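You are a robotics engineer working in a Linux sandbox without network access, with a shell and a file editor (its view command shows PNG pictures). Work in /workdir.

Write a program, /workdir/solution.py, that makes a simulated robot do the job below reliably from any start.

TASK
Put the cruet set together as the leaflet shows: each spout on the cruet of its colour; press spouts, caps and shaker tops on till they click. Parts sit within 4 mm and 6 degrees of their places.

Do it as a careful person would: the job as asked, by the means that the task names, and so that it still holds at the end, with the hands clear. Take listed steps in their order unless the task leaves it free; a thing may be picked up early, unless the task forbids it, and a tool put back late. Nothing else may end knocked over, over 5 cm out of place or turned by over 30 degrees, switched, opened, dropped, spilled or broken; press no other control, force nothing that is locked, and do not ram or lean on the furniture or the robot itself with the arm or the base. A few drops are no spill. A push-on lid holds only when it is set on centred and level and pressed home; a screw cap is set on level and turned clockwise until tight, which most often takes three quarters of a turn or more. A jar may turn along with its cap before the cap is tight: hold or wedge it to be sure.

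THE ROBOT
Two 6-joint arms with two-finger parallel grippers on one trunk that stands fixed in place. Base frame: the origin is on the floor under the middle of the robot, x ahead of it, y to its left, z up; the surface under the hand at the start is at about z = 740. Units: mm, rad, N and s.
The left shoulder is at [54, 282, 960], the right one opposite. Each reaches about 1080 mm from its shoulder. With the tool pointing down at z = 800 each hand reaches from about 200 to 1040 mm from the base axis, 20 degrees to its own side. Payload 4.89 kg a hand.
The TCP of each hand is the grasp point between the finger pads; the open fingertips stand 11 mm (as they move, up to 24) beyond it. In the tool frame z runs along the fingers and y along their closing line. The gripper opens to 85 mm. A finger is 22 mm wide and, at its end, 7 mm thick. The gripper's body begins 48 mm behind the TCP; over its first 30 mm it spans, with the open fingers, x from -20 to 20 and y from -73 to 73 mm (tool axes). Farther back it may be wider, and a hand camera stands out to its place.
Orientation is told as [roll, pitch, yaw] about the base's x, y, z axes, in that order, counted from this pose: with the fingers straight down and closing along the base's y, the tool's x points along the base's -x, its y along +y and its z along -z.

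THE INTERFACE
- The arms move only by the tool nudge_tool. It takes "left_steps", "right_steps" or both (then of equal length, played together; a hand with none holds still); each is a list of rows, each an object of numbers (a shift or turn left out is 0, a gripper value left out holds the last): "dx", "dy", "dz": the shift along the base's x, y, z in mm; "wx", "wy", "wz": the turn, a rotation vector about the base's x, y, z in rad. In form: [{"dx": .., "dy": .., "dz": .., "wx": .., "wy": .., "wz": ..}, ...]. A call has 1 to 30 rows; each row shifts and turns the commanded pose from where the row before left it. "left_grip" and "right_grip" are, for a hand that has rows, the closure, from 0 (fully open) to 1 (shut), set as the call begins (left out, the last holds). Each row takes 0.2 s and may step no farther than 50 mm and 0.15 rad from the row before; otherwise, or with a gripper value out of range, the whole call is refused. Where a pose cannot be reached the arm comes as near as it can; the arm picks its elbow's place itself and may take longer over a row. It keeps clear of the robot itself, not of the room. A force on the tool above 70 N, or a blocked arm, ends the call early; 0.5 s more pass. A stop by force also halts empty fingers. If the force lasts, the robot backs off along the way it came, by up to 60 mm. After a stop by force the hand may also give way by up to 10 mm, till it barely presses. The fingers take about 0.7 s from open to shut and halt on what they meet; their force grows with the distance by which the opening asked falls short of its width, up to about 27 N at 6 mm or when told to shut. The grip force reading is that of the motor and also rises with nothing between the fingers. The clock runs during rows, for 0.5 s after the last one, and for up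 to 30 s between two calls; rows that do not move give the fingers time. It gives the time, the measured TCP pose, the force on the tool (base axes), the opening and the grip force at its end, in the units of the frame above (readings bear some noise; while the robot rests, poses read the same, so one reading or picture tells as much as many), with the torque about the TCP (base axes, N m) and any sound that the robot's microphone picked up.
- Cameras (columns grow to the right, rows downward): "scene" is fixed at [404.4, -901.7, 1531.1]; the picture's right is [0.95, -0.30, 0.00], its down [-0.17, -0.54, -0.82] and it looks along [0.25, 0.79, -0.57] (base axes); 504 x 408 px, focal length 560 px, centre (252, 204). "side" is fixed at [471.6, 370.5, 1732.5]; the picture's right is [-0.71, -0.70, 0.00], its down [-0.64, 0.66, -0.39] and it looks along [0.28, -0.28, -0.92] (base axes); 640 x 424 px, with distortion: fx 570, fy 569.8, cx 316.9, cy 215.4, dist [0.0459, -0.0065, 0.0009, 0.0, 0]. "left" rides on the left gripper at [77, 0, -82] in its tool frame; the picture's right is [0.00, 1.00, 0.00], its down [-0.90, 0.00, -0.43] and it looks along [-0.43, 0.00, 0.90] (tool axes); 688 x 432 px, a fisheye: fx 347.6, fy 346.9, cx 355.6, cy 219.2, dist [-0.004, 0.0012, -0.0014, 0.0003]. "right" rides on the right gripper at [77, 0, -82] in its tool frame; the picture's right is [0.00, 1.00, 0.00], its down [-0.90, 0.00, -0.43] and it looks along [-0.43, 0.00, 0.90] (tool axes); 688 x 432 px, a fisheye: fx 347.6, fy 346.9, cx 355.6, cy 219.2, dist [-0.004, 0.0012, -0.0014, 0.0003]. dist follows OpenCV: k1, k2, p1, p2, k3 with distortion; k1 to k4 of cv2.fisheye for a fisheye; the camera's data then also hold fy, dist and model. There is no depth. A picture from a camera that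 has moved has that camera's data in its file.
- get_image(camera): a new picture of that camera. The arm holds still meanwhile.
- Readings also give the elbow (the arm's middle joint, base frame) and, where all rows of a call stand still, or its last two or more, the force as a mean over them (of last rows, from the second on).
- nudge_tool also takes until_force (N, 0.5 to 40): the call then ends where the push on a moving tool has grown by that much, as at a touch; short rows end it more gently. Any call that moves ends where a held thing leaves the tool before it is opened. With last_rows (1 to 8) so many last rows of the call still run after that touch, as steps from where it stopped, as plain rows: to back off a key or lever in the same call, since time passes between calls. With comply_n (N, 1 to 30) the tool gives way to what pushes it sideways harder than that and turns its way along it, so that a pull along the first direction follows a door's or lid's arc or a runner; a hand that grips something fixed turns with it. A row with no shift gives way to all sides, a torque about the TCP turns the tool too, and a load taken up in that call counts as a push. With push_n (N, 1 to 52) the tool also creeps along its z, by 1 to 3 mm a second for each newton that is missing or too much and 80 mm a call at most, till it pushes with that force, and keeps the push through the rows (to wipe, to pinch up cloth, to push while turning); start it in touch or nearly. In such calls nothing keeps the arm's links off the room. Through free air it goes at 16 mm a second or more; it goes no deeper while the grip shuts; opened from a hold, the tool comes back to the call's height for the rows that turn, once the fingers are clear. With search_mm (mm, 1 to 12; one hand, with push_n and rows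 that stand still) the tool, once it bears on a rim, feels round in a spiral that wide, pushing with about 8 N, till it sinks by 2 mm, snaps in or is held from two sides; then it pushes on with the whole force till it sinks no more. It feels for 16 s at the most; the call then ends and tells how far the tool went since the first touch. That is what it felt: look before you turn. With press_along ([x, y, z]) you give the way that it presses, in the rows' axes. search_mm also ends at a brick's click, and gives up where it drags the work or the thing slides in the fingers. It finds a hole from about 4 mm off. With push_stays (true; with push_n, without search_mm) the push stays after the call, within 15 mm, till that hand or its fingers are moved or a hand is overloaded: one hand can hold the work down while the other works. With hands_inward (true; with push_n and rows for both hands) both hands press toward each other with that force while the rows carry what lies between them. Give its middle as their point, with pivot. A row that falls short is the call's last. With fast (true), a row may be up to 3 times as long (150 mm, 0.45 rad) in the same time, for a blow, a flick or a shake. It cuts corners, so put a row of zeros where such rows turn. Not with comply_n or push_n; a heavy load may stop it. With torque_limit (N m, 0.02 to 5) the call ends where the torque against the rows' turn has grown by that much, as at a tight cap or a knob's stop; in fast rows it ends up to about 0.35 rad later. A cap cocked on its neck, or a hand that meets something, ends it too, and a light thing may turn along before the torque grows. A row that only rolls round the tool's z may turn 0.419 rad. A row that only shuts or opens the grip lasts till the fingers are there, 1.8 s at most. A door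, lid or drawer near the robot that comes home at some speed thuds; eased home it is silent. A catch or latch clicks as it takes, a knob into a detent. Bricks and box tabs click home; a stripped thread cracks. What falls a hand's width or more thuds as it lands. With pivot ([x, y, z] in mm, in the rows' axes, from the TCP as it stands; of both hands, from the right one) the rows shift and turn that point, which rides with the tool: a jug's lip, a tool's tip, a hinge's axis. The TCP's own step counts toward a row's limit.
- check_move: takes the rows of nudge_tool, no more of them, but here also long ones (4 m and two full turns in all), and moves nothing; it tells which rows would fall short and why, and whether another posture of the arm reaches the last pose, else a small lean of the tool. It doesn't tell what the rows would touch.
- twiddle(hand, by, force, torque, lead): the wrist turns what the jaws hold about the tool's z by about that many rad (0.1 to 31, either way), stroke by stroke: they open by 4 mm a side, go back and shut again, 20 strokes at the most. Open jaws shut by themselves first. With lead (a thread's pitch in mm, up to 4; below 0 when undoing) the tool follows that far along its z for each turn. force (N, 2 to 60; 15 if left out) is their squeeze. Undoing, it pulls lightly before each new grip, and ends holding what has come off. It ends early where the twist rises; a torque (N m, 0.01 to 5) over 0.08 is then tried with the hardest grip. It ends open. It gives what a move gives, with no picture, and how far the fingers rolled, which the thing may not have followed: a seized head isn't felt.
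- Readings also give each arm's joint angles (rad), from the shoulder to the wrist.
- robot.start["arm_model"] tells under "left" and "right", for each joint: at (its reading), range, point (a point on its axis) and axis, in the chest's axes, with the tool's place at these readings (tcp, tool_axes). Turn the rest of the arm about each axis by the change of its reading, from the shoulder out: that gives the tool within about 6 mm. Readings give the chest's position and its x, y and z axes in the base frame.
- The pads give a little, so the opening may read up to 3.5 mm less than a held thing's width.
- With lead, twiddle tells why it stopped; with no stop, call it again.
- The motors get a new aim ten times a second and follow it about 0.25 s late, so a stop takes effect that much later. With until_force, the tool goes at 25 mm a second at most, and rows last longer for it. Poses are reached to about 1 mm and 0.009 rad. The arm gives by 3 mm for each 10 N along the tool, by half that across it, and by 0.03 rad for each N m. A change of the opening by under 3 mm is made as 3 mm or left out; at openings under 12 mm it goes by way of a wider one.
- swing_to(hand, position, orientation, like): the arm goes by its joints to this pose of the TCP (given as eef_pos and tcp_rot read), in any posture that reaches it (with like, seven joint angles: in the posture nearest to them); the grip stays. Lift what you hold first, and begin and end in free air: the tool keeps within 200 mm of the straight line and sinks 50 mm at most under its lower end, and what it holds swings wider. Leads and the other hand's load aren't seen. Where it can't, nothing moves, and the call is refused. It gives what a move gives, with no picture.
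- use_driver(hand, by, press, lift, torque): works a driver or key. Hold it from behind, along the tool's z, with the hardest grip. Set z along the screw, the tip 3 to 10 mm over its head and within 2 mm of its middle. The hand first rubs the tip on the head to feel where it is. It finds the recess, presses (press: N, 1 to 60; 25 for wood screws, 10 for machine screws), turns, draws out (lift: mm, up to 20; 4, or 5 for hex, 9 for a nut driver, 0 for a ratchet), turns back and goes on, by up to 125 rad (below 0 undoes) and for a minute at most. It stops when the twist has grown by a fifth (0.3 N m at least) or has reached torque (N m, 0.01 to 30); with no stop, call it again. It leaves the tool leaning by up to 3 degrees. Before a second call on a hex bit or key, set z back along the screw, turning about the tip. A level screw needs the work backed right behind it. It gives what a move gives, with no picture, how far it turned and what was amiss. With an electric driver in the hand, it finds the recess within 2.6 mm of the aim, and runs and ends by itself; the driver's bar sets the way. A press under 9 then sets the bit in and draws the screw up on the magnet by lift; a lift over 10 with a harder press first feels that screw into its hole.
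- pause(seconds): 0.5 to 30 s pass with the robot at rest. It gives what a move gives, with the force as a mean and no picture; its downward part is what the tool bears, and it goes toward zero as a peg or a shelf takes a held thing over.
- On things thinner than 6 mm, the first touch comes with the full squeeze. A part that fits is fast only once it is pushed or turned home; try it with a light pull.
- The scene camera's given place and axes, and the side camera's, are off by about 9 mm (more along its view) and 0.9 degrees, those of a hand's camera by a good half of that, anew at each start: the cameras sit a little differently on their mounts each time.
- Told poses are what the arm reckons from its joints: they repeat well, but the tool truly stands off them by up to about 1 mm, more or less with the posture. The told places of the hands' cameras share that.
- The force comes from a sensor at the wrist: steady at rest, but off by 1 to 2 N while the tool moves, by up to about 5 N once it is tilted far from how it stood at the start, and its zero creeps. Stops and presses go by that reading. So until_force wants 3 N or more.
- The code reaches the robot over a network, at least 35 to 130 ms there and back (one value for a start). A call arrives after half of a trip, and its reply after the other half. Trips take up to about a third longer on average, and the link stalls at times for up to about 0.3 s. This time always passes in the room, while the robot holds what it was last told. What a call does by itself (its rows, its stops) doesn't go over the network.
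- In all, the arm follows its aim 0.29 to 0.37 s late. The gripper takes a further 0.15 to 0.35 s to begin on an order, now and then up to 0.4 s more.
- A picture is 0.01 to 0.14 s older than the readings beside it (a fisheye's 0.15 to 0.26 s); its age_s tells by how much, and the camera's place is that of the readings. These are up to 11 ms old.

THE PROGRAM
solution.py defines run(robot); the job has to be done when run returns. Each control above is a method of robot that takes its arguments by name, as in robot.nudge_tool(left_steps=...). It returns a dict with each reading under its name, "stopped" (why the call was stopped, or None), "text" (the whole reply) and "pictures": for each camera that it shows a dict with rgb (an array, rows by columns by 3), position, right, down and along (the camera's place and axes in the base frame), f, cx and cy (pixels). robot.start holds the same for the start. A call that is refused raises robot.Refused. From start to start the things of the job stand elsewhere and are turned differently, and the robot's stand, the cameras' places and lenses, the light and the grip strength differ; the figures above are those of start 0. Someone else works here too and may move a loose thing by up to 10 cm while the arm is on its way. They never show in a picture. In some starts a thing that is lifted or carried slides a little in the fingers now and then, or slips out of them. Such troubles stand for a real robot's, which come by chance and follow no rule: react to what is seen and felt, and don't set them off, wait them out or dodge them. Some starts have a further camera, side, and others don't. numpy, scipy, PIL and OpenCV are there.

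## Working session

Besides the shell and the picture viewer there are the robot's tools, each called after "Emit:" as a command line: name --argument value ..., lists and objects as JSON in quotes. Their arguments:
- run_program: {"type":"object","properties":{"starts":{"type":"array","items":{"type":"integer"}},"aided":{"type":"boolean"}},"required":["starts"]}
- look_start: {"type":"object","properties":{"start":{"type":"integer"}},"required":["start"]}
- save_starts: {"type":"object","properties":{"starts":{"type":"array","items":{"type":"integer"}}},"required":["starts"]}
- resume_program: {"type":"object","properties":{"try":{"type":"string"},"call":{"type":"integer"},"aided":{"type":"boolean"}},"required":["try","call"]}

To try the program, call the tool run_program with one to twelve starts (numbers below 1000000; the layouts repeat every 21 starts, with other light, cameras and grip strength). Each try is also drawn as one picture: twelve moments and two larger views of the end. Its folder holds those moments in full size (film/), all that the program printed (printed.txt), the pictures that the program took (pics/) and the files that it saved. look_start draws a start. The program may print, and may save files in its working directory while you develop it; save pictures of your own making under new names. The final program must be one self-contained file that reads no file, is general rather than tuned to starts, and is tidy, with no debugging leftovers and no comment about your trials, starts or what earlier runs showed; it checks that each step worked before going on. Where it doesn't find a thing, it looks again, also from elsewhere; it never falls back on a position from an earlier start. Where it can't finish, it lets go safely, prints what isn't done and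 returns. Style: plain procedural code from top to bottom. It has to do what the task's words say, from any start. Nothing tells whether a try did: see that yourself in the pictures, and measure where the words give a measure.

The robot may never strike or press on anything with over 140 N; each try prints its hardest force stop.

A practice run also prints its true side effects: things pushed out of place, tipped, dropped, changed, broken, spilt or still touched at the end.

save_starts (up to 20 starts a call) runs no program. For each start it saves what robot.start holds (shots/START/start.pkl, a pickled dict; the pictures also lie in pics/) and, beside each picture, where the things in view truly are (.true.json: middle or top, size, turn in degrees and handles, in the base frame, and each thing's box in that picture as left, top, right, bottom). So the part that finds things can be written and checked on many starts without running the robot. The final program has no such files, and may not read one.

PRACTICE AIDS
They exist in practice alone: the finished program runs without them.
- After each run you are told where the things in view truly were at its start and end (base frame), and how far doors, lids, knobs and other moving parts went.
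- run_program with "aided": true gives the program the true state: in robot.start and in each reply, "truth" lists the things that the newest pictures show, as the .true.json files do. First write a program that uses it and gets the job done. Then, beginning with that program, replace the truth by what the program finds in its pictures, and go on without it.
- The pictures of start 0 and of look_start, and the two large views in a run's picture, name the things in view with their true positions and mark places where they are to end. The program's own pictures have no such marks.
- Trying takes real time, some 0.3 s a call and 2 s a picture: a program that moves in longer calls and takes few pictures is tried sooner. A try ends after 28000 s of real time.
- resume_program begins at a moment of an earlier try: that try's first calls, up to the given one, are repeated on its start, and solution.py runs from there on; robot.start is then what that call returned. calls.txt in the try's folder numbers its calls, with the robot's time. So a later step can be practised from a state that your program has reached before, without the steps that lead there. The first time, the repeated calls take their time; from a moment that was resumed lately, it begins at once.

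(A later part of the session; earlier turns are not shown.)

```bash
cd /workdir && cat src/a_head.py src/b_vision.py
```

```text
"""Puts the cruet set together in the order of its leaflet, with one arm and that arm's hand camera."""
import cv2
import numpy as np
from scipy.optimize import least_squares, linear_sum_assignment
from scipy.spatial.transform import Rotation

# Heights in the base frame (mm).
TABLE = 740.0
TRAY_FLOOR = TABLE + 4
STAND_FLOOR = TABLE + 12
STAND_RIM = TABLE + 46

# The leaflet: the cell of each bottle in the stand, and for each step the part, what carries it and its foot there.
CELLS = {'brown': (-56, 28), 'black': (0, 28), 'blue': (56, 28), 'yellow': (-56, -28), 'white': (0, -28), 'red': (56, -28)}
SHAKERS, CRUETS = ('black', 'white'), ('brown', 'blue', 'yellow', 'red')
STEPS = ([dict(name=f'short divider {k + 1}', shape='short', on='stand', foot=(x, 0, 12), yaw=np.pi / 2)
          for k, x in enumerate((-28, 28))]
         + [dict(name='long divider', shape='long', on='stand', foot=(0, 0, 12))]
         + [dict(name=f'{c} bottle', shape='bottle', colour=c, on='stand', foot=(*CELLS[c], 12)) for c in SHAKERS]
         + [dict(name=f'{c} shaker top', shape='top', on=f'{c} bottle', foot=(0, 0, 76)) for c in SHAKERS]
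         + [dict(name=f'{c} bottle', shape='bottle', colour=c, on='stand', foot=(*CELLS[c], 12)) for c in CRUETS]
         + [dict(name=f'{c} spout', shape='spout', colour=c, on=f'{c} bottle', foot=(0, 0, 76)) for c in CRUETS]
         + [dict(name=f'{c} spout cap', shape='cap', on=f'{c} spout', foot=(0, 0, 22)) for c in CRUETS])
# Colours as the logarithms of red to green, of blue to green and of brightness to that of the whole picture.
COLOURS = {'black': (0, 0, -0.6), 'white': (0, 0, 0.65), 'brown': (0.33, -0.18, -0.45), 'red': (0.95, -0.06, -0.1),
           'yellow': (0.15, -0.9, 0.35), 'blue': (-0.4, 0.42, 0.1)}
# For each part: the fingertips' height over its foot, its width there, the opening to come with, how deep it goes in.
GRIPS = {'short': (21, 6, 22, 34), 'long': (21, 6, 22, 34), 'bottle': (67, 33.6, 47, 34),
         'top': (1.5, 35.7, 46, 12), 'spout': (1.5, 35.7, 46, 12), 'cap': (1.5, 16, 27, 10)}
DIVIDERS, LIDS, GREY_LIDS = ('short', 'long'), ('top', 'spout', 'cap'), ('top', 'cap')
TRAYS = {'teal': ('bottle', 'spout'), 'grey': ('long', 'short', 'top', 'cap')}

# A shape is a stack of solids (foot, top, half length, half width, corner radius) over the middle of its foot.
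SOLIDS = {
    'stand': [(0, 46, 93, 65, 0)],
    'tray': [(0, 12, 130, 150, 18)],
    'easel': [(0, 100, 260, 130, 0), (100, 200, 260, 90, 0), (200, 330, 260, 50, 0)],
    'short': [(0, 34, 56, 3, 0)],
    'long': [(0, 34, 84, 3, 0)],
    'bottle': [(1.3, 59, 23, 23, 2.5), (59, 76.2, 16.6, 16.6, 16.6), (76.2, 88, 12.8, 12.8, 12.8)],
    'spout': [(0, 14.5, 18, 18, 18), (14.5, 22, 8, 8, 8), (22, 31, 4, 4, 4)],
    'top': [(0, 14.5, 18, 18, 18)],
    'cap': [(0, 14.6, 8.1, 8.1, 8.1)],
}
HOLLOWS = {'stand': (12, 60, 81, 53, 0), 'tray': (4, 30, 126, 146, 14)}
# Further level lines (height, half length, half width, corner radius) that show on a shape.
LINES = {'stand': [(46, 81, 53, 0)], 'bottle': [(88, 10.4, 10.4, 10.4)],
         'spout': [(32, 1.3, 1.3, 1.3), (0, 14.3, 14.3, 14.3)], 'top': [(16, 16.6, 16.6, 16.6), (0, 14.3, 14.3, 14.3)],
         'cap': [(16, 6.8, 6.8, 6.8), (0, 4.2, 4.2, 4.2)]}
# The sides of the dividers' notches (place along the divider, foot, top).
NOTCHES = {'short': [(x, 17, 34) for x in (-3.5, 3.5)], 'long': [(x, 0, 17) for x in (-31.5, -24.5, 24.5, 31.5)]}
# The angles by which a fallen part may be tipped over, and turned about its own axis.
TIPS = {'short': [(1.57, 0)], 'long': [(1.57, 0)],
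        'bottle': [(0.4, 0), (1.1, 0), (1.1, 0.78), (1.57, 0), (1.57, 0.78), (1.9, 0)],
        **{lid: [(angle, 0) for angle in (0, 0.7, 1.57, 2.31, np.pi)] for lid in LIDS}}
# The lines by which a shape is first spotted, and the turn after which it looks the same (0 if it is round).
MARKS = {'stand': [(46, 93, 65, 0), (46, 81, 53, 0)], 'tray': [(12, 130, 150, 18)], 'short': [(34, 56, 3, 0)],
         'long': [(34, 84, 3, 0)], 'bottle': [(88, 13.3, 13.3, 13.3), (88, 10.3, 10.3, 10.3)],
         'spout': [(15, 17.8, 17.8, 17.8)], 'top': [(15, 17.5, 17.5, 17.5)], 'cap': [(15, 7.7, 7.7, 7.7)]}
FACES = {'bottle': [(65, 20, 20, 4), (65, 18.5, 18.5, 8), (76.5, 15.3, 15.3, 15.3), (71, 17, 17, 17), (82, 14, 14, 14)],
         'spout': [(16, r, r, r) for r in (11, 13, 15)], 'top': [(16, r, r, r) for r in (5, 11, 14)],
         'cap': [(16, r, r, r) for r in (2, 5)], 'short': [(34, 50, 1, 0)], 'long': [(34, 78, 1, 0)]}
PERIOD = {'stand': np.pi, 'tray': np.pi, 'short': np.pi, 'long': np.pi, 'bottle': np.pi / 2,
          'spout': 0, 'top': 0, 'cap': 0}

UP = np.array([0.0, 0.0, 1.0])
POINTING_DOWN = np.diag([-1.0, 1.0, -1.0])
PARKING = np.array([330.0, -420.0, 1150.0])
HANDOVER = np.array([450.0, 0.0, 1120.0])
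CAMERA_PLACE = np.array([77.0, 0.0, -82.0])
CAMERA_AXES = Rotation.from_euler('xz', [-25.47, 90], degrees=True).as_matrix()

state = {}


def turn(vector):
    return Rotation.from_rotvec(vector).as_matrix()


def spin(yaw):
    return turn([0, 0, yaw])


def heading(yaw):
    return np.array([np.cos(yaw), np.sin(yaw), 0.0])


def yaw_of(axes):
    return np.arctan2(axes[1, 0], axes[0, 0])


def tool_axes(yaw, pitch=0.0, roll=0.0):
    return Rotation.from_euler('xyz', [roll, pitch, yaw]).as_matrix() @ POINTING_DOWN


def at_height(point, z):
    return np.array([point[0], point[1], z], float)


def apart(a, b):
    return np.hypot(a[0] - b[0], a[1] - b[1])


def fingertip(opening):
    """How far the fingertips stand beyond the TCP."""
    return np.interp(opening, [0, 9, 17, 34, 43, 51, 69, 85], [24, 24.6, 24.4, 23.3, 22.4, 20.8, 17, 11])


def hand_boxes(opening):
    """The fingers and their links as boxes in the tool frame: (x from, x to, y from, y to, z from, z to)."""
    gap, tip = opening / 2, fingertip(opening)
    boxes = [(-11.5, 11.5, gap - 0.3, gap + 8, tip - 39, tip + 0.3), (-14, 14, gap + 6, gap + 16, tip - 48, tip - 12),
             (-20, 20, min(gap + 2, 22), gap + 40, -62, tip - 46)]
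    return boxes + [(a, b, -d, -c, e, f) for a, b, c, d, e, f in boxes]


def thing(shape, place, axes, **more):
    return dict(shape=shape, place=np.array(place, float), axes=axes, **more)


def upright(item):
    return item['axes'][2, 2] > 0.9


def height_of(shape):
    return SOLIDS[shape][-1][1]


def middle_of(item):
    return item['place'] + item['axes'][:, 2] * height_of(item['shape']) / 2


def radius_of(shape):
    """The radius of a ball round the shape's middle that holds all of it."""
    _, _, a, b, corner = SOLIDS[shape][0]
    return np.hypot(np.hypot(a - corner, b - corner) + corner, height_of(shape) / 2)


def tipped(shape, middle, angle, twist=0.0):
    """A part that is tipped over by this angle: a divider onto its face, the others about the base's y axis."""
    axes = turn([angle, 0, 0] if shape in DIVIDERS else [0, angle, 0]) @ spin(twist)
    return thing(shape, middle - axes[:, 2] * height_of(shape) / 2, axes)


def solid_distance(solid, points):
    foot, top, a, b, radius = solid
    dx, dy, z = np.abs(points[..., 0]) - a + radius, np.abs(points[..., 1]) - b + radius, points[..., 2]
    across = np.hypot(np.maximum(dx, 0), np.maximum(dy, 0)) + np.minimum(np.maximum(dx, dy), 0) - radius
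    return np.maximum(across, np.maximum(foot - z, z - top))


def distance_to(item, points):
    """How far points lie outside a thing."""
    points = (points - item['place']) @ item['axes']
    distance = np.min([solid_distance(solid, points) for solid in SOLIDS[item['shape']]], axis=0)
    if item['shape'] in HOLLOWS:
        distance = np.maximum(distance, -solid_distance(HOLLOWS[item['shape']], points))
    return distance


def beside(item, points):
    """How far points lie outside an upright thing, seen from above."""
    return solid_distance((-np.inf, np.inf, *SOLIDS[item['shape']][0][2:]), (points - item['place']) @ item['axes'])

# ---------------------------------------------------------------- pictures

def with_strong_hues(rgb):
    """A smoothed picture in which a change of hue counts for more than a shadow."""
    grey = rgb.mean(2, keepdims=True, dtype=np.float32)
    return cv2.GaussianBlur(grey, (0, 0), 0.7)[..., None] + 2.5 * cv2.GaussianBlur(rgb - grey, (0, 0), 1.0)


def make_view(picture, tcp, opening):
    """A hand camera's picture together with the pose of the tool that it was taken from."""
    told = np.array([picture['right'], picture['down'], picture['along']]).T
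    view = dict(picture, tcp=np.array(tcp, float), tool=Rotation.from_matrix(told).as_matrix() @ CAMERA_AXES.T)
    view.update(image=with_strong_hues(picture['rgb']), opening=opening)
    return mounted(view, state['mount'])


def mounted(view, mount):
    """The view with the camera's shift and turn on its mount taken into account."""
    return dict(view, eye=view['tcp'] + view['tool'] @ (CAMERA_PLACE + CAMERA_AXES @ mount[:3]),
                axes=view['tool'] @ CAMERA_AXES @ turn(mount[3:]))


def project(view, points):
    seen = (points - view['eye']) @ view['axes']
    radius = np.hypot(seen[..., 0], seen[..., 1]) + 1e-9
    angle = np.arctan2(radius, seen[..., 2])
    scale = angle * np.polyval([*view['dist'][3::-1], 1], angle ** 2) / radius
    return seen[..., :2] * scale[..., None] * [view['f'], view['fy']] + [view['cx'], view['cy']]


def on_sight(view, point, z):
    """The point at this height that shows at the same pixel as the given one."""
    return view['eye'] + (point - view['eye']) * (z - view['eye'][2]) / (point[2] - view['eye'][2])


def sample(image, pixels):
    flat = pixels.reshape(-1, 2).astype(np.float32)
    grid = np.resize(flat, (len(flat) // 1000 + 1, 1000, 2))
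    values = cv2.remap(image, grid, None, cv2.INTER_LINEAR)
    return values.reshape(-1, *image.shape[2:])[:len(flat)].reshape(*pixels.shape[:-1], *image.shape[2:])


def clear_mask(view):
    """1 where the picture shows the room, 0 on its border, outside the lens and on the robot's own fingers."""
    if 'clear' not in view:
        rows, columns = view['rgb'].shape[:2]
        mask = np.zeros((rows, columns), np.uint8)
        cv2.circle(mask, (int(view['cx']), int(view['cy'])), int(view['f'] * 1.02), 1, -1)
        mask[:4] = mask[-4:] = 0
        mask[:, :4] = mask[:, -4:] = 0
        for box in hand_boxes(view['opening']):
            corners = np.array([[x, y, z] for x in box[:2] for y in box[2:4] for z in box[4:]])
            pixels = project(view, view['tcp'] + corners @ view['tool'].T)
            cv2.fillConvexPoly(mask, cv2.convexHull(np.round(pixels).astype(np.int32)), 0)
        view['clear'] = mask.astype(np.float32)
    return view['clear']


# ---------------------------------------------------------------- fitting shapes to edges

def ring(z, a, b, radius, step):
    """Points round a level rectangle with rounded corners, and the direction of the line at each."""
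    pieces = []
    for k, (x, y) in enumerate(((a, b), (b, a), (a, b), (b, a))):
        quarter = spin(k * np.pi / 2).T
        if y > radius:
            points, ways = segment(np.array([x, radius - y, z]), np.array([x, y - radius, z]), step)
            pieces.append((points @ quarter, ways @ quarter))
        if radius > 0:
            count = max(4 if x == radius else 1, int(radius * np.pi / 2 / step))
            angles = (np.arange(count) + 0.5) * np.pi / 2 / count
            c, s = np.cos(angles), np.sin(angles)
            points = np.c_[x - radius + radius * c, y - radius + radius * s, 0 * c + z]
            pieces.append((points @ quarter, np.c_[-s, c, 0 * c] @ quarter))
    return joined(pieces)


def segment(p, q, step):
    length = np.linalg.norm(q - p)
    along = np.linspace(min(2.5, length / 4), length - min(2.5, length / 4), max(4, int(length / step)))
    way = (q - p) / length
    return p + along[:, None] * way, np.tile(way, (len(along), 1))


def joined(pieces):
    return np.vstack([p for p, _ in pieces]), np.vstack([t for _, t in pieces])


def rims_of(item):
    """Points on the upper and lower rims of a thing's solids."""
    points = joined([ring(z, *solid[2:], 4) for solid in SOLIDS[item['shape']] for z in solid[:2]])[0]
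    return item['place'] + points @ item['axes'].T


def in_sight(view, item, points, others):
    """Which of these points on a thing are hidden neither by itself, nor by other things, nor by the fingers."""
    rays = (view['eye'] - points) / np.linalg.norm(view['eye'] - points, axis=1)[:, None]
    way = (points[:, None] + rays[:, None] * np.r_[1:12:1.5, 12:150:3.5][:, None]).astype(np.float32)
    keep = (sample(clear_mask(view), project(view, points)) > 0.99) & (distance_to(item, way).min(1) > -0.15)
    sight = (view['eye'] - middle_of(item)) / np.linalg.norm(view['eye'] - middle_of(item))
    for other in others:
        aside = np.linalg.norm(np.cross(middle_of(other) - middle_of(item), sight))
        if keep.any() and aside < radius_of(item['shape']) + radius_of(other['shape']):
            keep[keep] = distance_to(other, way[keep][:, 1:]).min(1) > 0.7
    return keep


def outline(view, item, others=(), step=2.0):
    """The edges of a thing that the view can show: points and directions in the thing's own frame."""
    eye = (view['eye'] - item['place']) @ item['axes']
    pieces = [ring(*line, step) for line in LINES.get(item['shape'], [])]
    slant = np.hypot(*eye[:2]) / np.linalg.norm(eye)
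    angles = np.linspace(0, 2 * np.pi, 180, endpoint=False) + 0.01
    normals = np.c_[np.cos(angles), np.sin(angles)]
    foot, _, *size = SOLIDS[item['shape']][0]
    pieces.append(ring(foot, *size, step))
    for foot, top, a, b, radius in SOLIDS[item['shape']]:
        pieces.append(ring(top, a, b, radius, step))
        wall = np.sign(normals) * [a - radius, b - radius] + radius * normals
        facing = ((eye[:2] - wall) * normals).sum(1) > 0
        if slant > 0.2:
            pieces += [segment(np.r_[xy, foot], np.r_[xy, top], step / slant)
                       for xy in wall[facing != np.roll(facing, 1)]]
    if not upright(item):
        pieces += [segment(np.array([x, y, foot]), np.array([x, y, top]), step / 2)
                   for x, foot, top in NOTCHES.get(item['shape'], []) for y in (-3, 3)]
    points, ways = joined(pieces)
    keep = in_sight(view, item, item['place'] + points @ item['axes'].T, others)
    return points[keep], ways[keep]


def pixels_and_normals(view, points, ways):
    pixels = project(view, points)
    along = project(view, points + 0.3 * ways) - pixels
    along /= np.linalg.norm(along, axis=-1, keepdims=True) + 1e-9
    return pixels, along[..., ::-1] * [1, -1]


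def edge_strength(before, after):
    """From 0 to 1: how clear a step between two colours is."""
    step = np.linalg.norm(after - before, axis=-1) / (8 + 0.04 * np.linalg.norm(after + before, axis=-1))
    return step / (1 + step)


def nearest_edges(view, points, ways, reach):
    """For each point of an outline the best edge within reach (pixels): its pixel, normal and strength."""
    pixels, normals = pixels_and_normals(view, points, ways)
    offsets = np.arange(-reach - 1, reach + 1.01, 0.5)
    line = pixels[:, None] + offsets[:, None] * normals[:, None]
    along = (normals[:, ::-1] * [1, -1])[:, None]
    profile = sum(sample(view['image'], line + k * along) for k in (-1.2, 0, 1.2)) / 3
    slope = np.linalg.norm(profile[:, 2:] - profile[:, :-2], axis=2)
    peaks = (slope[:, 1:-1] >= slope[:, :-2]) & (slope[:, 1:-1] >= slope[:, 2:])
    strength = edge_strength(profile[:, :-4], profile[:, 4:]) * peaks
    best = np.argmax(strength * np.exp(-(offsets[2:-2] / reach) ** 2), axis=1)
    each = np.arange(len(points))
    a, b, c = (slope[each, best + k] for k in range(3))
    shift = offsets[best + 2] + 0.5 * np.clip((a - c) / (2 * (a - 2 * b + c) - 1e-6), -0.5, 0.5)
    return pixels + shift[:, None] * normals, normals, strength[each, best]


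def edge_score(view, item, points, ways, shifts=np.zeros(3), gap=1.0):
    """How well a thing's outline, or each shifted copy of it, lies on edges: on the whole and on its weakest side."""
    pixels, normals = pixels_and_normals(view, item['place'] + shifts[..., None, :] + points @ item['axes'].T,
                                         ways @ item['axes'].T)
    along = normals[..., ::-1] * [1, -1]
    image = view['image']
    across = edge_strength(sample(image, pixels - gap * normals), sample(image, pixels + gap * normals))
    grain = edge_strength(sample(image, pixels - gap * along), sample(image, pixels + gap * along))
    scores = (across - grain) * sample(clear_mask(view), pixels)
    x, y = (points[:, :2] / SOLIDS[item['shape']][0][2:4]).T
    sides = np.argmax([x, -x, 0.99 * y, -0.99 * y], axis=0)
    means = [scores[..., sides == k].mean(-1) for k in range(4) if (sides == k).sum() >= 4]
    return 0.6 * scores.mean(-1) + 0.4 * np.min(means + [scores.mean(-1)], axis=0)


def fit(views, item, spread, others=(), frame=np.eye(3), reaches=(4, 2.5, 1.5)):
    """Lays a thing onto the edges in the views. spread: how far it may shift along and turn about the frame's axes."""
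    spread = np.array(spread, float)
    free = spread > 0
    pivot = item.get('pivot', middle_of(item))

    def posed(x):
        change = np.zeros(6)
        change[free] = x * spread[free]
        rotation = turn(frame @ change[3:])
        return pivot + frame @ change[:3] + rotation @ (item['place'] - pivot), rotation @ item['axes']

    outlines = [(view, *outline(view, item, others)) for view in views]
    outlines = [(view, points, ways) for view, points, ways in outlines if len(points) >= 12]
    if not outlines:
        return dict(item, score=0.0, count=0)
    x = np.zeros(free.sum())
    for reach in reaches:
        p, r = posed(x)
        edges, normals, strength = map(np.concatenate, zip(*[nearest_edges(view, p + points @ r.T, ways @ r.T, reach)
                                                             for view, points, ways in outlines]))

        def misses(y):
            q, s = posed(y)
            pixels = np.vstack([project(view, q + points @ s.T) for view, points, _ in outlines])
            return ((pixels - edges) * normals).sum(1)
        now = misses(x)
        slopes = np.array([misses(x + 1e-3 * e) - now for e in np.eye(len(x))]).T / 1e-3
        for _ in range(4):
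            weights = strength ** 2 / (1 + (now / (0.3 * reach)) ** 2)
            change = -np.linalg.solve(slopes.T * weights @ slopes + np.eye(len(x)), slopes.T * weights @ now + x)
            x, now = x + change, now + slopes @ change
    found = dict(item, place=posed(x)[0], axes=posed(x)[1], count=len(edges))
    scores = [edge_score(view, found, points, ways) for view, points, ways in outlines]
    return dict(found, score=float(min(scores) - 0.12 * (len(views) - len(outlines))))


def search(view, item, radius, step, yaws=(0.0,), others=(), stretch=1):
    """The pose near this one, shifted and turned on the level, whose outline lies best on the edges."""
    grid = np.arange(-int(stretch * radius / step), int(stretch * radius / step) + 1) * step
    shifts = np.array([[x, y, 0] for x in grid for y in grid if np.hypot(x / stretch, y) <= radius + 1e-6])
    shifts = shifts @ spin(yaw_of(item['axes'])).T
    gap = max(1.0, 0.7 * step * view['f'] / np.linalg.norm(view['eye'] - item['place']))
    best = dict(item, score=-1.0)
    for yaw in yaws:
        turned = dict(item, place=middle_of(item) + spin(yaw) @ (item['place'] - middle_of(item)),
                      axes=spin(yaw) @ item['axes'])
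        points, ways = outline(view, turned, others, step=5.0 if item['shape'] in HOLLOWS else 2.5)
        if len(points) >= 10:
            scores = edge_score(view, turned, points, ways, shifts, gap)
            if scores.max() > best['score']:
                best = dict(turned, place=turned['place'] + shifts[scores.argmax()], score=scores.max())
    return best


def measure(view, item, radius=2, others=(), yaws=(0.0,)):
    """Finds a thing again within the radius of where it was, at the same height."""
    found = search(view, item, radius, 1.0 if radius < 8 else 2.0, yaws, others)
    return fit([view], found, [2, 2, 0, 0, 0, 0.05 if PERIOD[item['shape']] else 0], others)


def fit_mount(views, stand):
    """The camera's shift and turn on its mount, from views of the stand. Also gives the median miss in pixels."""
    x = np.r_[state['mount'], np.zeros(4)]
    spread = np.r_[4, 4, 8, 0.01, 0.01, 0.01, 30, 30, 0.5, 0.3]

    def posed(y, lift=0):
        return dict(stand, place=stand['place'] + y[6:9] + lift * UP, axes=spin(y[9]) @ stand['axes'])

    def misses(y):
        p, r = posed(y)['place'], posed(y)['axes']
        return np.concatenate([((project(mounted(view, y[:6]), p + points @ r.T) - edges) * normals).sum(1) * strength
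                               for view, (points, edges, normals, strength) in zip(views, outlines)] + [y / spread])

    for lifts, radius, yaws in ((np.arange(-16, 17, 4), 16, (-0.03, 0, 0.03)), ([0], 4, [0])):
        outlines = []
        for view in views:
            view = mounted(view, x[:6])
            own = max((search(view, posed(x, lift), radius, 2, yaws) for lift in lifts), key=lambda t: t['score'])
            own = fit([view], own, [5, 5, 5, 0.01, 0.01, 0.05])
            points, ways = outline(view, own)
            edges = nearest_edges(view, own['place'] + points @ own['axes'].T, ways @ own['axes'].T, 1.5)
            outlines.append((points, *edges))
        for scale in (5, 0.5):
            x = least_squares(misses, x, x_scale=spread, loss='soft_l1', f_scale=scale).x
    return x[:6], posed(x), np.median(np.abs(misses(x)))


# ---------------------------------------------------------------- spotting things

def spot(view, shape, centre, half, count, within=None):
    """The likeliest poses of an upright shape on the level of the centre and up to half (mm) to its sides."""
    step = 2.5 if shape in HOLLOWS else 1.5
    size = cv2.getOptimalDFTSize(int(2 * (half + radius_of(shape)) / step))
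    grid = (np.arange(size) - size // 2) * step
    level = centre + np.dstack([*np.meshgrid(grid, grid), np.zeros((size, size))])
    pixels = project(view, level + MARKS[shape][0][0] * UP)
    image = sample(view['image'], pixels)
    slopes = [cv2.Sobel(image, cv2.CV_32F, *order, scale=0.25) for order in ((1, 0), (0, 1))]
    doubled = ((slopes[0] + 1j * slopes[1]) ** 2).sum(2)
    contrast = np.sqrt(np.abs(doubled)) + 1e-3
    strength = contrast / (contrast + 8 + 0.08 * np.linalg.norm(image, axis=2))
    clear = cv2.erode(sample(clear_mask(view), pixels), np.ones((3, 3), np.uint8))
    spectrum = np.fft.fft2(doubled / contrast ** 2 * strength * clear)
    points, ways = joined([ring(*line, step / 2) for line in MARKS[shape]])
    _, a, b, corner = MARKS[shape][0]
    yaws = [0.0] if a == corner else np.arange(0, np.pi, 1.6 * step / max(a, b))
    best, turns = np.full((size, size), -1.0), np.zeros((size, size))
    for yaw in yaws:
        cells = np.round(points @ spin(yaw).T / step).astype(int) % size
        pattern = np.zeros((size, size), np.complex64)
        np.add.at(pattern, (cells[:, 1], cells[:, 0]), -((ways[:, 0] + 1j * ways[:, 1]) * np.exp(1j * yaw)) ** 2)
        scores = np.fft.ifft2(spectrum * np.conj(np.fft.fft2(pattern))).real / len(points)
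        turns[scores > best] = yaw
        best = np.maximum(best, scores)
    best[np.abs(level - centre).max(2) > half] = -1
    if within:
        best[solid_distance(HOLLOWS['tray'], (level + 9 * UP - within['place']) @ within['axes']) > -5] = -1
    found = []
    for _ in range(count):
        cell = np.unravel_index(best.argmax(), best.shape)
        found.append(thing(shape, level[cell], spin(turns[cell]), score=best[cell]))
        best[(np.abs((level - level[cell]) @ found[-1]['axes']) < [max(14, 0.8 * a), max(8, 0.8 * b), 1]).all(2)] = -1
    return found


def shades_in(view, rgb):
    red, green, blue = np.moveaxis(rgb + 1.0, -1, 0)
    brightness = (red + green + blue) / 3 / (np.median(view['rgb'].mean(2)) + 1)
    return np.log(np.stack([red / green, blue / green, brightness], axis=-1))


def shade_gap(shade, other):
    return np.linalg.norm((shade - other) * [1, 1, 0.4], axis=-1)


def shade_of(views, item, others=()):
    """The colour of a thing's upper faces, which mirror the room least, or None if too little of them shows."""
    _, top, *size = SOLIDS[item['shape']][0]
    lines = FACES[item['shape']] if upright(item) else [(share * top, *size) for share in (0.2, 0.4, 0.6)]
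    points = item['place'] + joined([ring(*line, 3) for line in lines])[0] @ item['axes'].T
    seen = [(view, points[in_sight(view, item, points, others)]) for view in views]
    shades = [shades_in(view, np.median(sample(view['rgb'], project(view, points)), axis=0))
              for view, points in seen if len(points) >= 8]
    return np.mean(shades, axis=0) if shades else None


def patch_scores(views, points, shade, size):
    """For points on level square grids: how clearly all views show a patch of this shade there. size is in cells."""
    scores = np.full(points.shape[:3], np.inf)
    for view in views:
        gaps = shade_gap(shades_in(view, cv2.GaussianBlur(view['rgb'], (0, 0), 1.0)), shade)
        likeness = np.float32(clear_mask(view) / (1 + (gaps / (0.12 + 0.25 * np.hypot(*shade[:2]))) ** 2))
        scores = np.minimum(scores, [cv2.GaussianBlur(flat, (0, 0), size) - cv2.GaussianBlur(flat, (0, 0), 2.5 * size)
                                     for flat in sample(likeness, project(view, points))])
    return scores
```

```bash
cd /workdir && cat src/c_motion.py src/d_world.py
```

```text
# ---------------------------------------------------------------- moving

def reading(name):
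    return np.array(state['reply'][f"{state['hand']}_{name}"], float)


def opening():
    return float(reading('gripper_width'))


def measured_pose():
    return reading('eef_pos'), Rotation.from_euler('xyz', reading('tcp_rot')).as_matrix() @ POINTING_DOWN


def posture(place, axes):
    """For a tool pose: the wrist's distance from the shoulder, the last joint's angle, the arm's heading, the wrist's z."""
    side = 1 if state['hand'] == 'left' else -1
    wrist = place - 242 * axes[:, 2] - state['shoulder']
    bearing = np.arctan2(wrist[1], wrist[0]) + side * np.arcsin(min(1.0, 134 / np.hypot(*wrist[:2])))
    link = np.cross(axes[:, 2], heading(bearing + np.pi / 2))
    link /= np.linalg.norm(link)
    wrist = wrist - 100 * link
    roll = np.arctan2(np.cross(link, axes[:, 0]) @ axes[:, 2], -link @ axes[:, 0])
    return np.hypot(wrist @ heading(bearing), wrist[2]), roll, bearing, wrist[2] + state['shoulder'][2]


def reachable(place, axes, farthest=802):
    distance, roll, _, height = posture(place, axes)
    return 150 < distance < farthest and abs(roll) < 2.9 and height > TABLE + 145


def bearing_at(place):
    """The tool's yaw at which, pointing down at this place, the last joint is in the middle of its range."""
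    return posture(at_height(place, 900), POINTING_DOWN)[2]


def send(rows, **options):
    """Plays rows of (shift, turn), keeping track of the pose, of clicks and of the held part. Tells whether all ran."""
    hand = state['hand']
    for first in range(0, len(rows), 30):
        part = rows[first:first + 30]
        steps = [dict(zip(('dx', 'dy', 'dz', 'wx', 'wy', 'wz'), map(float, row))) for row in part]
        state['reply'] = state['robot'].nudge_tool(**{f'{hand}_steps': steps}, **options)
        sounds = ' '.join(line for line in state['reply']['text'].split('\n') if line.startswith('heard'))
        state['clicked'] |= 'snap' in sounds or 'click' in sounds
        if state['held'] and opening() < 3:
            #log 'LOST', state['held']['shape'], reading('eef_pos')
            state['held'], state['last seen'] = None, at_height(reading('eef_pos'), TABLE)
        if state['reply']['stopped'] or 'out of reach' in state['reply']['text']:
            state['place'], state['axes'] = measured_pose()
            return False
        for row in part:
            state['place'], state['axes'] = state['place'] + row[:3], turn(row[3:]) @ state['axes']
    return True


def angles_of(place, axes):
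    """The tool's roll, pitch and yaw, with the yaw counted so that the last joint stays within its range."""
    roll, pitch, yaw = Rotation.from_matrix(axes @ POINTING_DOWN).as_euler('xyz')
    middle = sum(posture(place, axes)[1:3])
    return np.array([roll, pitch, middle + (yaw - middle + np.pi) % (2 * np.pi) - np.pi])


def drawn_in(place, axes):
    """The place itself, or the nearest one toward the shoulder that the arm reaches with these axes."""
    inward = at_height(state['shoulder'] - place, 0) / apart(state['shoulder'], place)
    while posture(place, axes)[0] > 810 and apart(state['shoulder'], place) > 400:
        place = place + 3 * inward
    return place


def rows_through(poses, step=45.0):
    """Rows that take the tool from its commanded pose through these poses in straight lines."""
    rows = []
    place, axes = state['place'], state['axes']
    for goal, goal_axes in poses:
        start, first, last = place, angles_of(place, axes), angles_of(goal, goal_axes)
        count = int(max(np.linalg.norm(goal - start) / step, np.linalg.norm(last - first) / 0.125)) + 1
        for s in np.arange(1, count + 1) / count:
            r = tool_axes(*(first + s * (last - first))[::-1])
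            p = goal if s == 1 else drawn_in(start + s * (goal - start), r)
            row = np.r_[p - place, Rotation.from_matrix(r @ axes.T).as_rotvec()]
            pieces = int(max(np.linalg.norm(row[:3]) / 49, np.linalg.norm(row[3:]) / 0.148)) + 1
            rows += [row / pieces] * pieces
            place, axes = p, r
    return rows


def move(*poses, step=45.0, still=0, **options):
    """Moves through the poses and rests there for some rows. Tells whether it arrived."""
    arrived = send(rows_through(poses, step) + [np.zeros(6)] * still, **options)
    if arrived and still >= 2:
        place, axes = measured_pose()
        state['place'] = state['place'] + 0.6 * (place - state['place'])
        state['axes'] = turn(0.5 * Rotation.from_matrix(axes @ state['axes'].T).as_rotvec()) @ state['axes']
    return arrived


def shift(by, **options):
    return move((state['place'] + by, state['axes']), **options)


def grip(width):
    """The option that sets the fingers to this opening as a move begins."""
    return {f"{state['hand']}_grip": float(np.clip(1 - width / 85.2, 0, 1))}


def set_opening(width):
    send([np.zeros(6)], **grip(width))


def look():
    """A picture from the hand camera. The arm has to be at rest."""
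    picture = state['robot'].get_image(camera=state['hand'])['pictures'][state['hand']]
    return make_view(picture, reading('eef_pos'), opening())


def take_hand(hand):
    state['hand'] = hand
    model = state['robot'].start['arm_model'][hand]
    state['shoulder'] = np.array(state['robot'].start['chest position']) + model['point'][0]
    state['place'], state['axes'] = measured_pose()


def play_of(part):
    """The room to leave under a carried part, which may slide down between the pads."""
    return 24 if part['shape'] == 'bottle' else 14


def clear_height():
    """The TCP's height at which the fingers and what they hold pass over everything."""
    top = max([TRAY_FLOOR + height_of('bottle')] + [part['place'][2] + height_of(part['shape']) for part in seated()])
    held = state['held']
    return top + (max(42, play_of(held) - (state['axes'] @ held['place'])[2]) if held else 44)


def travel(place, axes, height, **options):
    """Goes up to this height, over to the place and down to it."""
    start, start_axes = state['place'], state['axes']
    over = drawn_in(at_height(place, max(height, place[2])), axes)
    poses = [(over, axes)] + [(place, axes)] * bool(np.linalg.norm(over - place) > 1)
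    if start[2] < height - 1:
        poses.insert(0, (drawn_in(at_height(start, height), start_axes), start_axes))
    return move(*poses, **options)


def look_at(target, distance, yaw=0.0, pitch=0.15):
    """A picture of the target from this far off, or from as near as the arm gets. yaw is counted from the arm's."""
    axes = tool_axes(bearing_at(target) + yaw, pitch)
    place = target - axes @ (CAMERA_PLACE + distance * np.array([-0.31, 0, 0.95]))
    height = clear_height()
    travel(drawn_in(at_height(place, max(place[2], height)), axes), axes, height, still=3,
           **({} if state['held'] else grip(85.2)))
    return look()


# ---------------------------------------------------------------- what is where

def seated(stand=None):
    """The parts that are in the stand, in the base frame."""
    stand = stand or state['stand']
    return [dict(part, place=stand['place'] + stand['axes'] @ part['place'], axes=stand['axes'] @ part['axes'])
            for part in state['seated']]


def known(but=None):
    """All known things but this one."""
    items = [state['stand'], *state['trays'].values(), *seated(), *state['loose']]
    return [item for item in items
            if not but or item['shape'] != but['shape'] or apart(item['place'], but['place']) > 12]


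def tray_under(place):
    return next((tray for tray in state['trays'].values() if beside(tray, place) < 0), None)


def on_floor(place):
    """The point under this place on the floor of the stand or of a tray, or on the table."""
    floor = STAND_FLOOR if beside(state['stand'], place) < 0 else TRAY_FLOOR if tray_under(place) else TABLE
    return at_height(place, state['stand']['place'][2] + floor - TABLE)


def rested(item):
    """The thing raised or lowered so that it rests on the floor under its middle."""
    return dict(item, place=item['place'] + (on_floor(middle_of(item))[2] - rims_of(item)[:, 2].min()) * UP)


def find_stand(robot):
    """Finds the stand, beginning where the scene camera is aimed, and measures the hand camera's mount on it."""
    scene = robot.start['pictures']['scene']
    eye, along = np.array(scene['position'], float), np.array(scene['along'], float)
    aim = eye + along * (TABLE - eye[2]) / along[2]
    for aside, yaw in ((0, 0), (0, 1.2), (250, 0), (-250, 0), (500, 0), (-500, 0)):
        centre = aim + aside * heading(bearing_at(aim) + np.pi / 2)
        view = look_at(centre, 450, yaw)
        guesses = [search(view, dict(guess, place=guess['place'] + lift * UP), 10, 2, (-0.03, 0, 0.03))
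                   for guess in spot(view, 'stand', centre, 330, 4) for lift in (-12, 0, 12)]
        stand = max((fit([view], guess, [5, 5, 5, 0, 0, 0.05]) for guess in guesses), key=lambda item: item['score'])
        #log 'guess', show(stand)
        if stand['score'] < 0.25:
            continue
        stand['place'] = at_height(stand['place'], TABLE)
        views = [look_at(stand['place'] + 40 * UP, 205, yaw, pitch)
                 for yaw, pitch in ((-1.8, 0), (-0.6, -0.35), (0, 0.1), (0.6, 0.35), (1.8, 0))]
        mount, stand, miss = fit_mount(views, stand)
        worst = min(measure(mounted(view, mount), stand)['score'] for view in views)
        #log 'mount', mount[:3], np.degrees(mount[3:]), show(stand), miss, worst
        if miss < 0.3 and worst > 0.3:
            state['mount'], state['stand'] = mount, stand
            return True
    return False


def follow_stand(view):
    """Measures the stand in this view. If it is not where it was, looks for it from farther off."""
    old, others = state['stand'], seated() + state['loose'] + in_hand(view)
    near, moved = fit([view], old, [1, 1, 0, 0, 0, 0.01], others), measure(view, old, 6, others, (-0.02, 0, 0.02))
    stand = near if near['score'] > 0.8 * moved['score'] else moved
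    #log 'stand', show(stand), stand['place'] - old['place']
    for yaw in (0, 1.0, -1.0, None):
        if stand['score'] > (0.24 if stand is near else 0.28):
            state['stand'] = stand
            return True
        if yaw is None:
            return False
        view = look_at(old['place'], 330, yaw)
        guesses = [dict(guess, axes=guess['axes'] @ spin(np.pi * (guess['axes'][:, 0] @ old['axes'][:, 0] < 0)))
                   for guess in spot(view, 'stand', old['place'], 150, 5)]
        stand = max((measure(view, guess, 5, seated(guess) + in_hand(view), (-0.02, 0, 0.02))
                     for guess in guesses + [old]), key=lambda item: item['score'])
        #log 'stand again', show(stand), stand['place'] - old['place']


def redness(view, tray):
    """The logarithm of red to green on the greenest quarter of a tray's floor."""
    grid = np.linspace(-1, 1, 21)
    pixels = project(view, tray['place'] + np.array([[120 * x, 140 * y, 4] for x in grid for y in grid]) @ tray['axes'].T)
    red, green, _ = sample(view['rgb'], pixels[sample(clear_mask(view), pixels) > 0.99]).T + 1.0
    return np.percentile(np.log(red / green), 25)


def find_trays():
    """Finds the teal and the grey tray, which lie on opposite sides of the stand."""
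    centre = state['stand']['place']
    trays = []
    for yaw, pitch in ((0, 0.15), (0.6, 0), (-0.6, 0), (1.5, 0.2)):
        view = look_at(centre, 480, yaw, pitch)
        guesses = [measure(view, guess, 8, yaws=(-0.02, 0, 0.02)) for guess in spot(view, 'tray', centre, 450, 8)]
        trays += [dict(tray, redness=redness(view, tray)) for tray in guesses
                  if tray['score'] > 0.22 and tray['count'] > 400 and 190 < apart(tray['place'], centre) < 430]
        #log 'trays?', [(show(tray), tray['redness']) for tray in trays]
        pairs = [(teal, grey) for teal in trays for grey in trays if teal['redness'] < grey['redness'] - 0.15
                 and apart(teal['place'], grey['place']) > 0.88 * sum(apart(t['place'], centre) for t in (teal, grey))]
        if pairs:
            teal, grey = max(pairs, key=lambda pair: sum(tray['score'] * tray['count'] for tray in pair))
            state['trays'].update(teal=teal, grey=grey)
            return


def lay_out_table():
    """Notes the middle of the work, with x pointing away from the robot, and the room of the leaflet behind it."""
    middle, yaw = state['stand']['place'], bearing_at(state['stand']['place'])
    if state['trays']:
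        teal, grey = state['trays']['teal']['place'], state['trays']['grey']['place']
        back = np.cross(teal - grey, UP)
        back *= np.sign(back @ heading(yaw))
        middle, yaw = (teal + grey) / 2, np.arctan2(back[1], back[0])
    state['table'] = dict(place=middle, axes=spin(yaw))
    state['easel'] = thing('easel', middle + 315 * heading(yaw), spin(yaw + np.pi / 2))


def on_table(back, left):
    return state['table']['place'] + state['table']['axes'] @ [back, left, 0]


def follow_tray(name, views):
    """Measures a tray anew, near where it was or else anywhere in the first of these views."""
    old = state['trays'][name]
    for guesses in ([old], spot(views[0], 'tray', old['place'], 130, 3)):
        tray = max((measure(view, guess, 8, state['loose'], (-0.03, 0, 0.03)) for view in views for guess in guesses),
                   key=lambda item: item['score'])
        #log 'TRAY', name, show(tray), tray['place'] - old['place']
        if tray['score'] > 0.25:
            state['trays'][name] = tray
            return


def still_wanted(shape):
    done = [part['name'] for part in state['seated']]
    return [step for step in STEPS if step['shape'] == shape and step['name'] not in done]


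def standing(views, shape, centre):
    """Things of this shape that stand near the centre, lids perhaps upside down, and show alike in both views."""
    others, found = known(), []
    yaws = np.arange(0, np.pi / 2, 0.13) if shape == 'bottle' else [0.0]
    tray = tray_under(centre) if shape in DIVIDERS else None
    mark = MARKS[shape][0][0]
    for view in views:
        for guess in spot(view, shape, on_floor(centre), 200, len(still_wanted(shape)) + 5, tray):
            place = on_floor(on_sight(view, guess['place'] + mark * UP, on_floor(guess['place'])[2] + mark))
            guess = measure(view, dict(guess, place=place), 3, others, yaws)
            if shape in DIVIDERS:
                guess = measure(view, search(view, guess, 1, 1, others=others, stretch=45), 1, others)
            shade = shade_of(views, guess, others)
            if shade is None or crowded(guess, others) or (shape in GREY_LIDS and np.hypot(*shade[:2]) > 0.3):
                continue
            for pose in [guess] + [tipped(shape, middle_of(guess), np.pi)] * (shape in GREY_LIDS):
                fits = [fit([each], pose, [0.7, 0.7, 0, 0, 0, 0.01 * bool(PERIOD[shape])], others) for each in views]
                scores = [each['score'] for each in fits if each['count']] or [0]
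                found.append(dict(pose, score=min(scores) - 0.12 * (len(scores) < 2), shade=shade))
    return found


def patches(views, shape, shade, centre):
    """Places near the centre, low down or on the stand, that show a patch of this shade and hold no known thing."""
    size = {'cap': 6, 'top': 9, 'spout': 9, 'bottle': 17}.get(shape, 13)
    grid = np.arange(-200, 201, 2.5)
    ys, zs, xs = np.meshgrid(grid, np.arange(size, 125, 10), grid)
    points = at_height(centre, TABLE) + np.stack([xs, ys, zs], axis=-1)
    scores = patch_scores(views, points, shade, size / 2.5)
    scores[(zs > size + 25) & (beside(state['stand'], points) > 10)] = -1
    for other in known():
        near = np.linalg.norm(points - middle_of(other), axis=-1) < radius_of(other['shape'])
        scores[near] -= distance_to(other, points[near]) < 0
    places = []
    for _ in range(4 if shape == 'bottle' else 12):
        places.append(points[np.unravel_index(scores.argmax(), scores.shape)])
        scores[np.linalg.norm((points - places[-1]) * [1, 1, 0.5], axis=-1) < 2.5 * size] = -1
    return places


def fallen(views, shape, shade, centre):
    """Things of this shape and shade that lie near the centre in any way."""
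    others, found = known(), []
    step = np.clip(radius_of(shape) / 9, 1.5, 4)
    yaws = np.arange(0, 2 * np.pi, 1.6 * step / radius_of(shape))
    for place in patches(views, shape, shade, centre):
        guesses = []
        for tip in TIPS[shape]:
            low = middle_of(rested(tipped(shape, place, *tip)))[2]
            for z in [low] + [place[2]] * bool(place[2] > low + 15 and beside(state['stand'], place) < 10):
                for view in views:
                    guess = dict(tipped(shape, on_sight(view, place, z), *tip), level=shape in LIDS and z == low)
                    guesses.append(search(view, guess, 0.4 * radius_of(shape) + 5, step,
                                          yaws if np.sin(tip[0]) > 0.1 else [0], others))
        for guess in sorted(guesses, key=lambda item: -item['score'])[:5]:
            sway = 0.02 if guess['level'] else 0.15
            for reaches in ((9, 6), (6, 4), (4, 2.5, 1.5)):
                if shape in DIVIDERS:
                    guess = search(views[0], guess, 1, 1, (0, np.pi), others, stretch=40)
                guess = fit(views, guess, [5, 5, 5, sway, sway, 0.15], others, reaches=reaches)
            seen = shade_of(views, guess, others)
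            free = all(distance_to(other, rims_of(guess)).min() > -4 for other in others + [state['easel']])
            #log '  fallen?', show(guess), 'tilt %.0f' % np.degrees(np.arccos(np.clip(guess['axes'][2, 2], -1, 1))), seen, free
            if free and seen is not None and shade_gap(seen, shade) < 0.25 + 0.25 * np.hypot(*shade[:2]):
                found.append(dict(guess, shade=shade))
    return [part for part in found if not crowded(part, [other for other in others if other['shape'] == shape])]


def crowded(part, others):
    """Whether another thing takes up the room of this one."""
    room = SOLIDS[part['shape']][0][3] - 2
    return any(distance_to(other, middle_of(part)) < room for other in others if other['shape'] != 'tray')


def survey(centre, shapes, missing=None):
    """Looks at a place from two sides and notes the loose parts of these shapes there, a missing one in any pose."""
    yaw = -0.5 * (state['searches'] % 4) if missing else 0.0
    state['searches'] += bool(missing)
    views = [look_at(centre, 310, yaw, 0.05), look_at(centre, 310, yaw + 0.9, 0.3)]
    for name, tray in state['trays'].items():
        if apart(tray['place'], centre) < 150:
            follow_tray(name, views)
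    for shape in [shape for shape in shapes if still_wanted(shape)]:
        old = [part for part in state['loose'] if part['shape'] == shape]
        state['loose'] = [part for part in state['loose'] if part['shape'] != shape]
        found, parts = standing(views, shape, centre), []
        if missing in state['shades'] and missing[0] == shape:
            found += fallen(views, shape, state['shades'][missing], centre)
        for part in sorted(found, key=lambda item: -item['score']):
            if part['score'] > 0.17 and not crowded(part, parts):
                parts.append(part)
        parts += [part for part in old if apart(part['place'], centre) > 170
                  and all(apart(part['place'], other['place']) > 15 for other in parts)]
        colours = [step.get('colour') for step in still_wanted(shape)]
        costs = np.array([[(shade_gap(part['shade'], COLOURS[colour]) ** 2 if colour else 0) - 0.3 * part['score']
                           for colour in colours] for part in parts]).reshape(-1, len(colours))
        for k, c in zip(*linear_sum_assignment(np.minimum(costs, 0.4))):
            if costs[k, c] < 0.4:
                state['loose'].append(dict(parts[k], colour=colours[c]))
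                state['shades'].setdefault((shape, colours[c]), parts[k]['shade'])
                #log 'LOOSE', colours[c], show(parts[k]), 'tilt %.0f' % np.degrees(np.arccos(np.clip(parts[k]['axes'][2, 2], -1, 1))), parts[k]['shade']


def kind_of(part):
    return part['shape'], part.get('colour')


def loose_part(step):
    """A loose part for this step, a stray one first. If one of its kind is missing, looks round for that."""
    home = 'teal' if step['shape'] in TRAYS['teal'] else 'grey'
    places = [state.pop('last seen')] * 2 if 'last seen' in state else []
    places += [state['trays'][home]['place']] if state['trays'] else []
    places += [on_table(-40, left) for left in (0, 200, -200, 400, -400)]
    wanted = [each for each in still_wanted(step['shape']) if kind_of(each) == kind_of(step)]
    for place in places:
        if sum(kind_of(part) == kind_of(step) for part in state['loose']) < len(wanted):
            survey(place, TRAYS[home], kind_of(step))
    return min((part for part in state['loose'] if kind_of(part) == kind_of(step)), default=None,
               key=lambda part: (upright(part), bool(tray_under(part['place'])), apart(part['place'], state['shoulder'])))
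```

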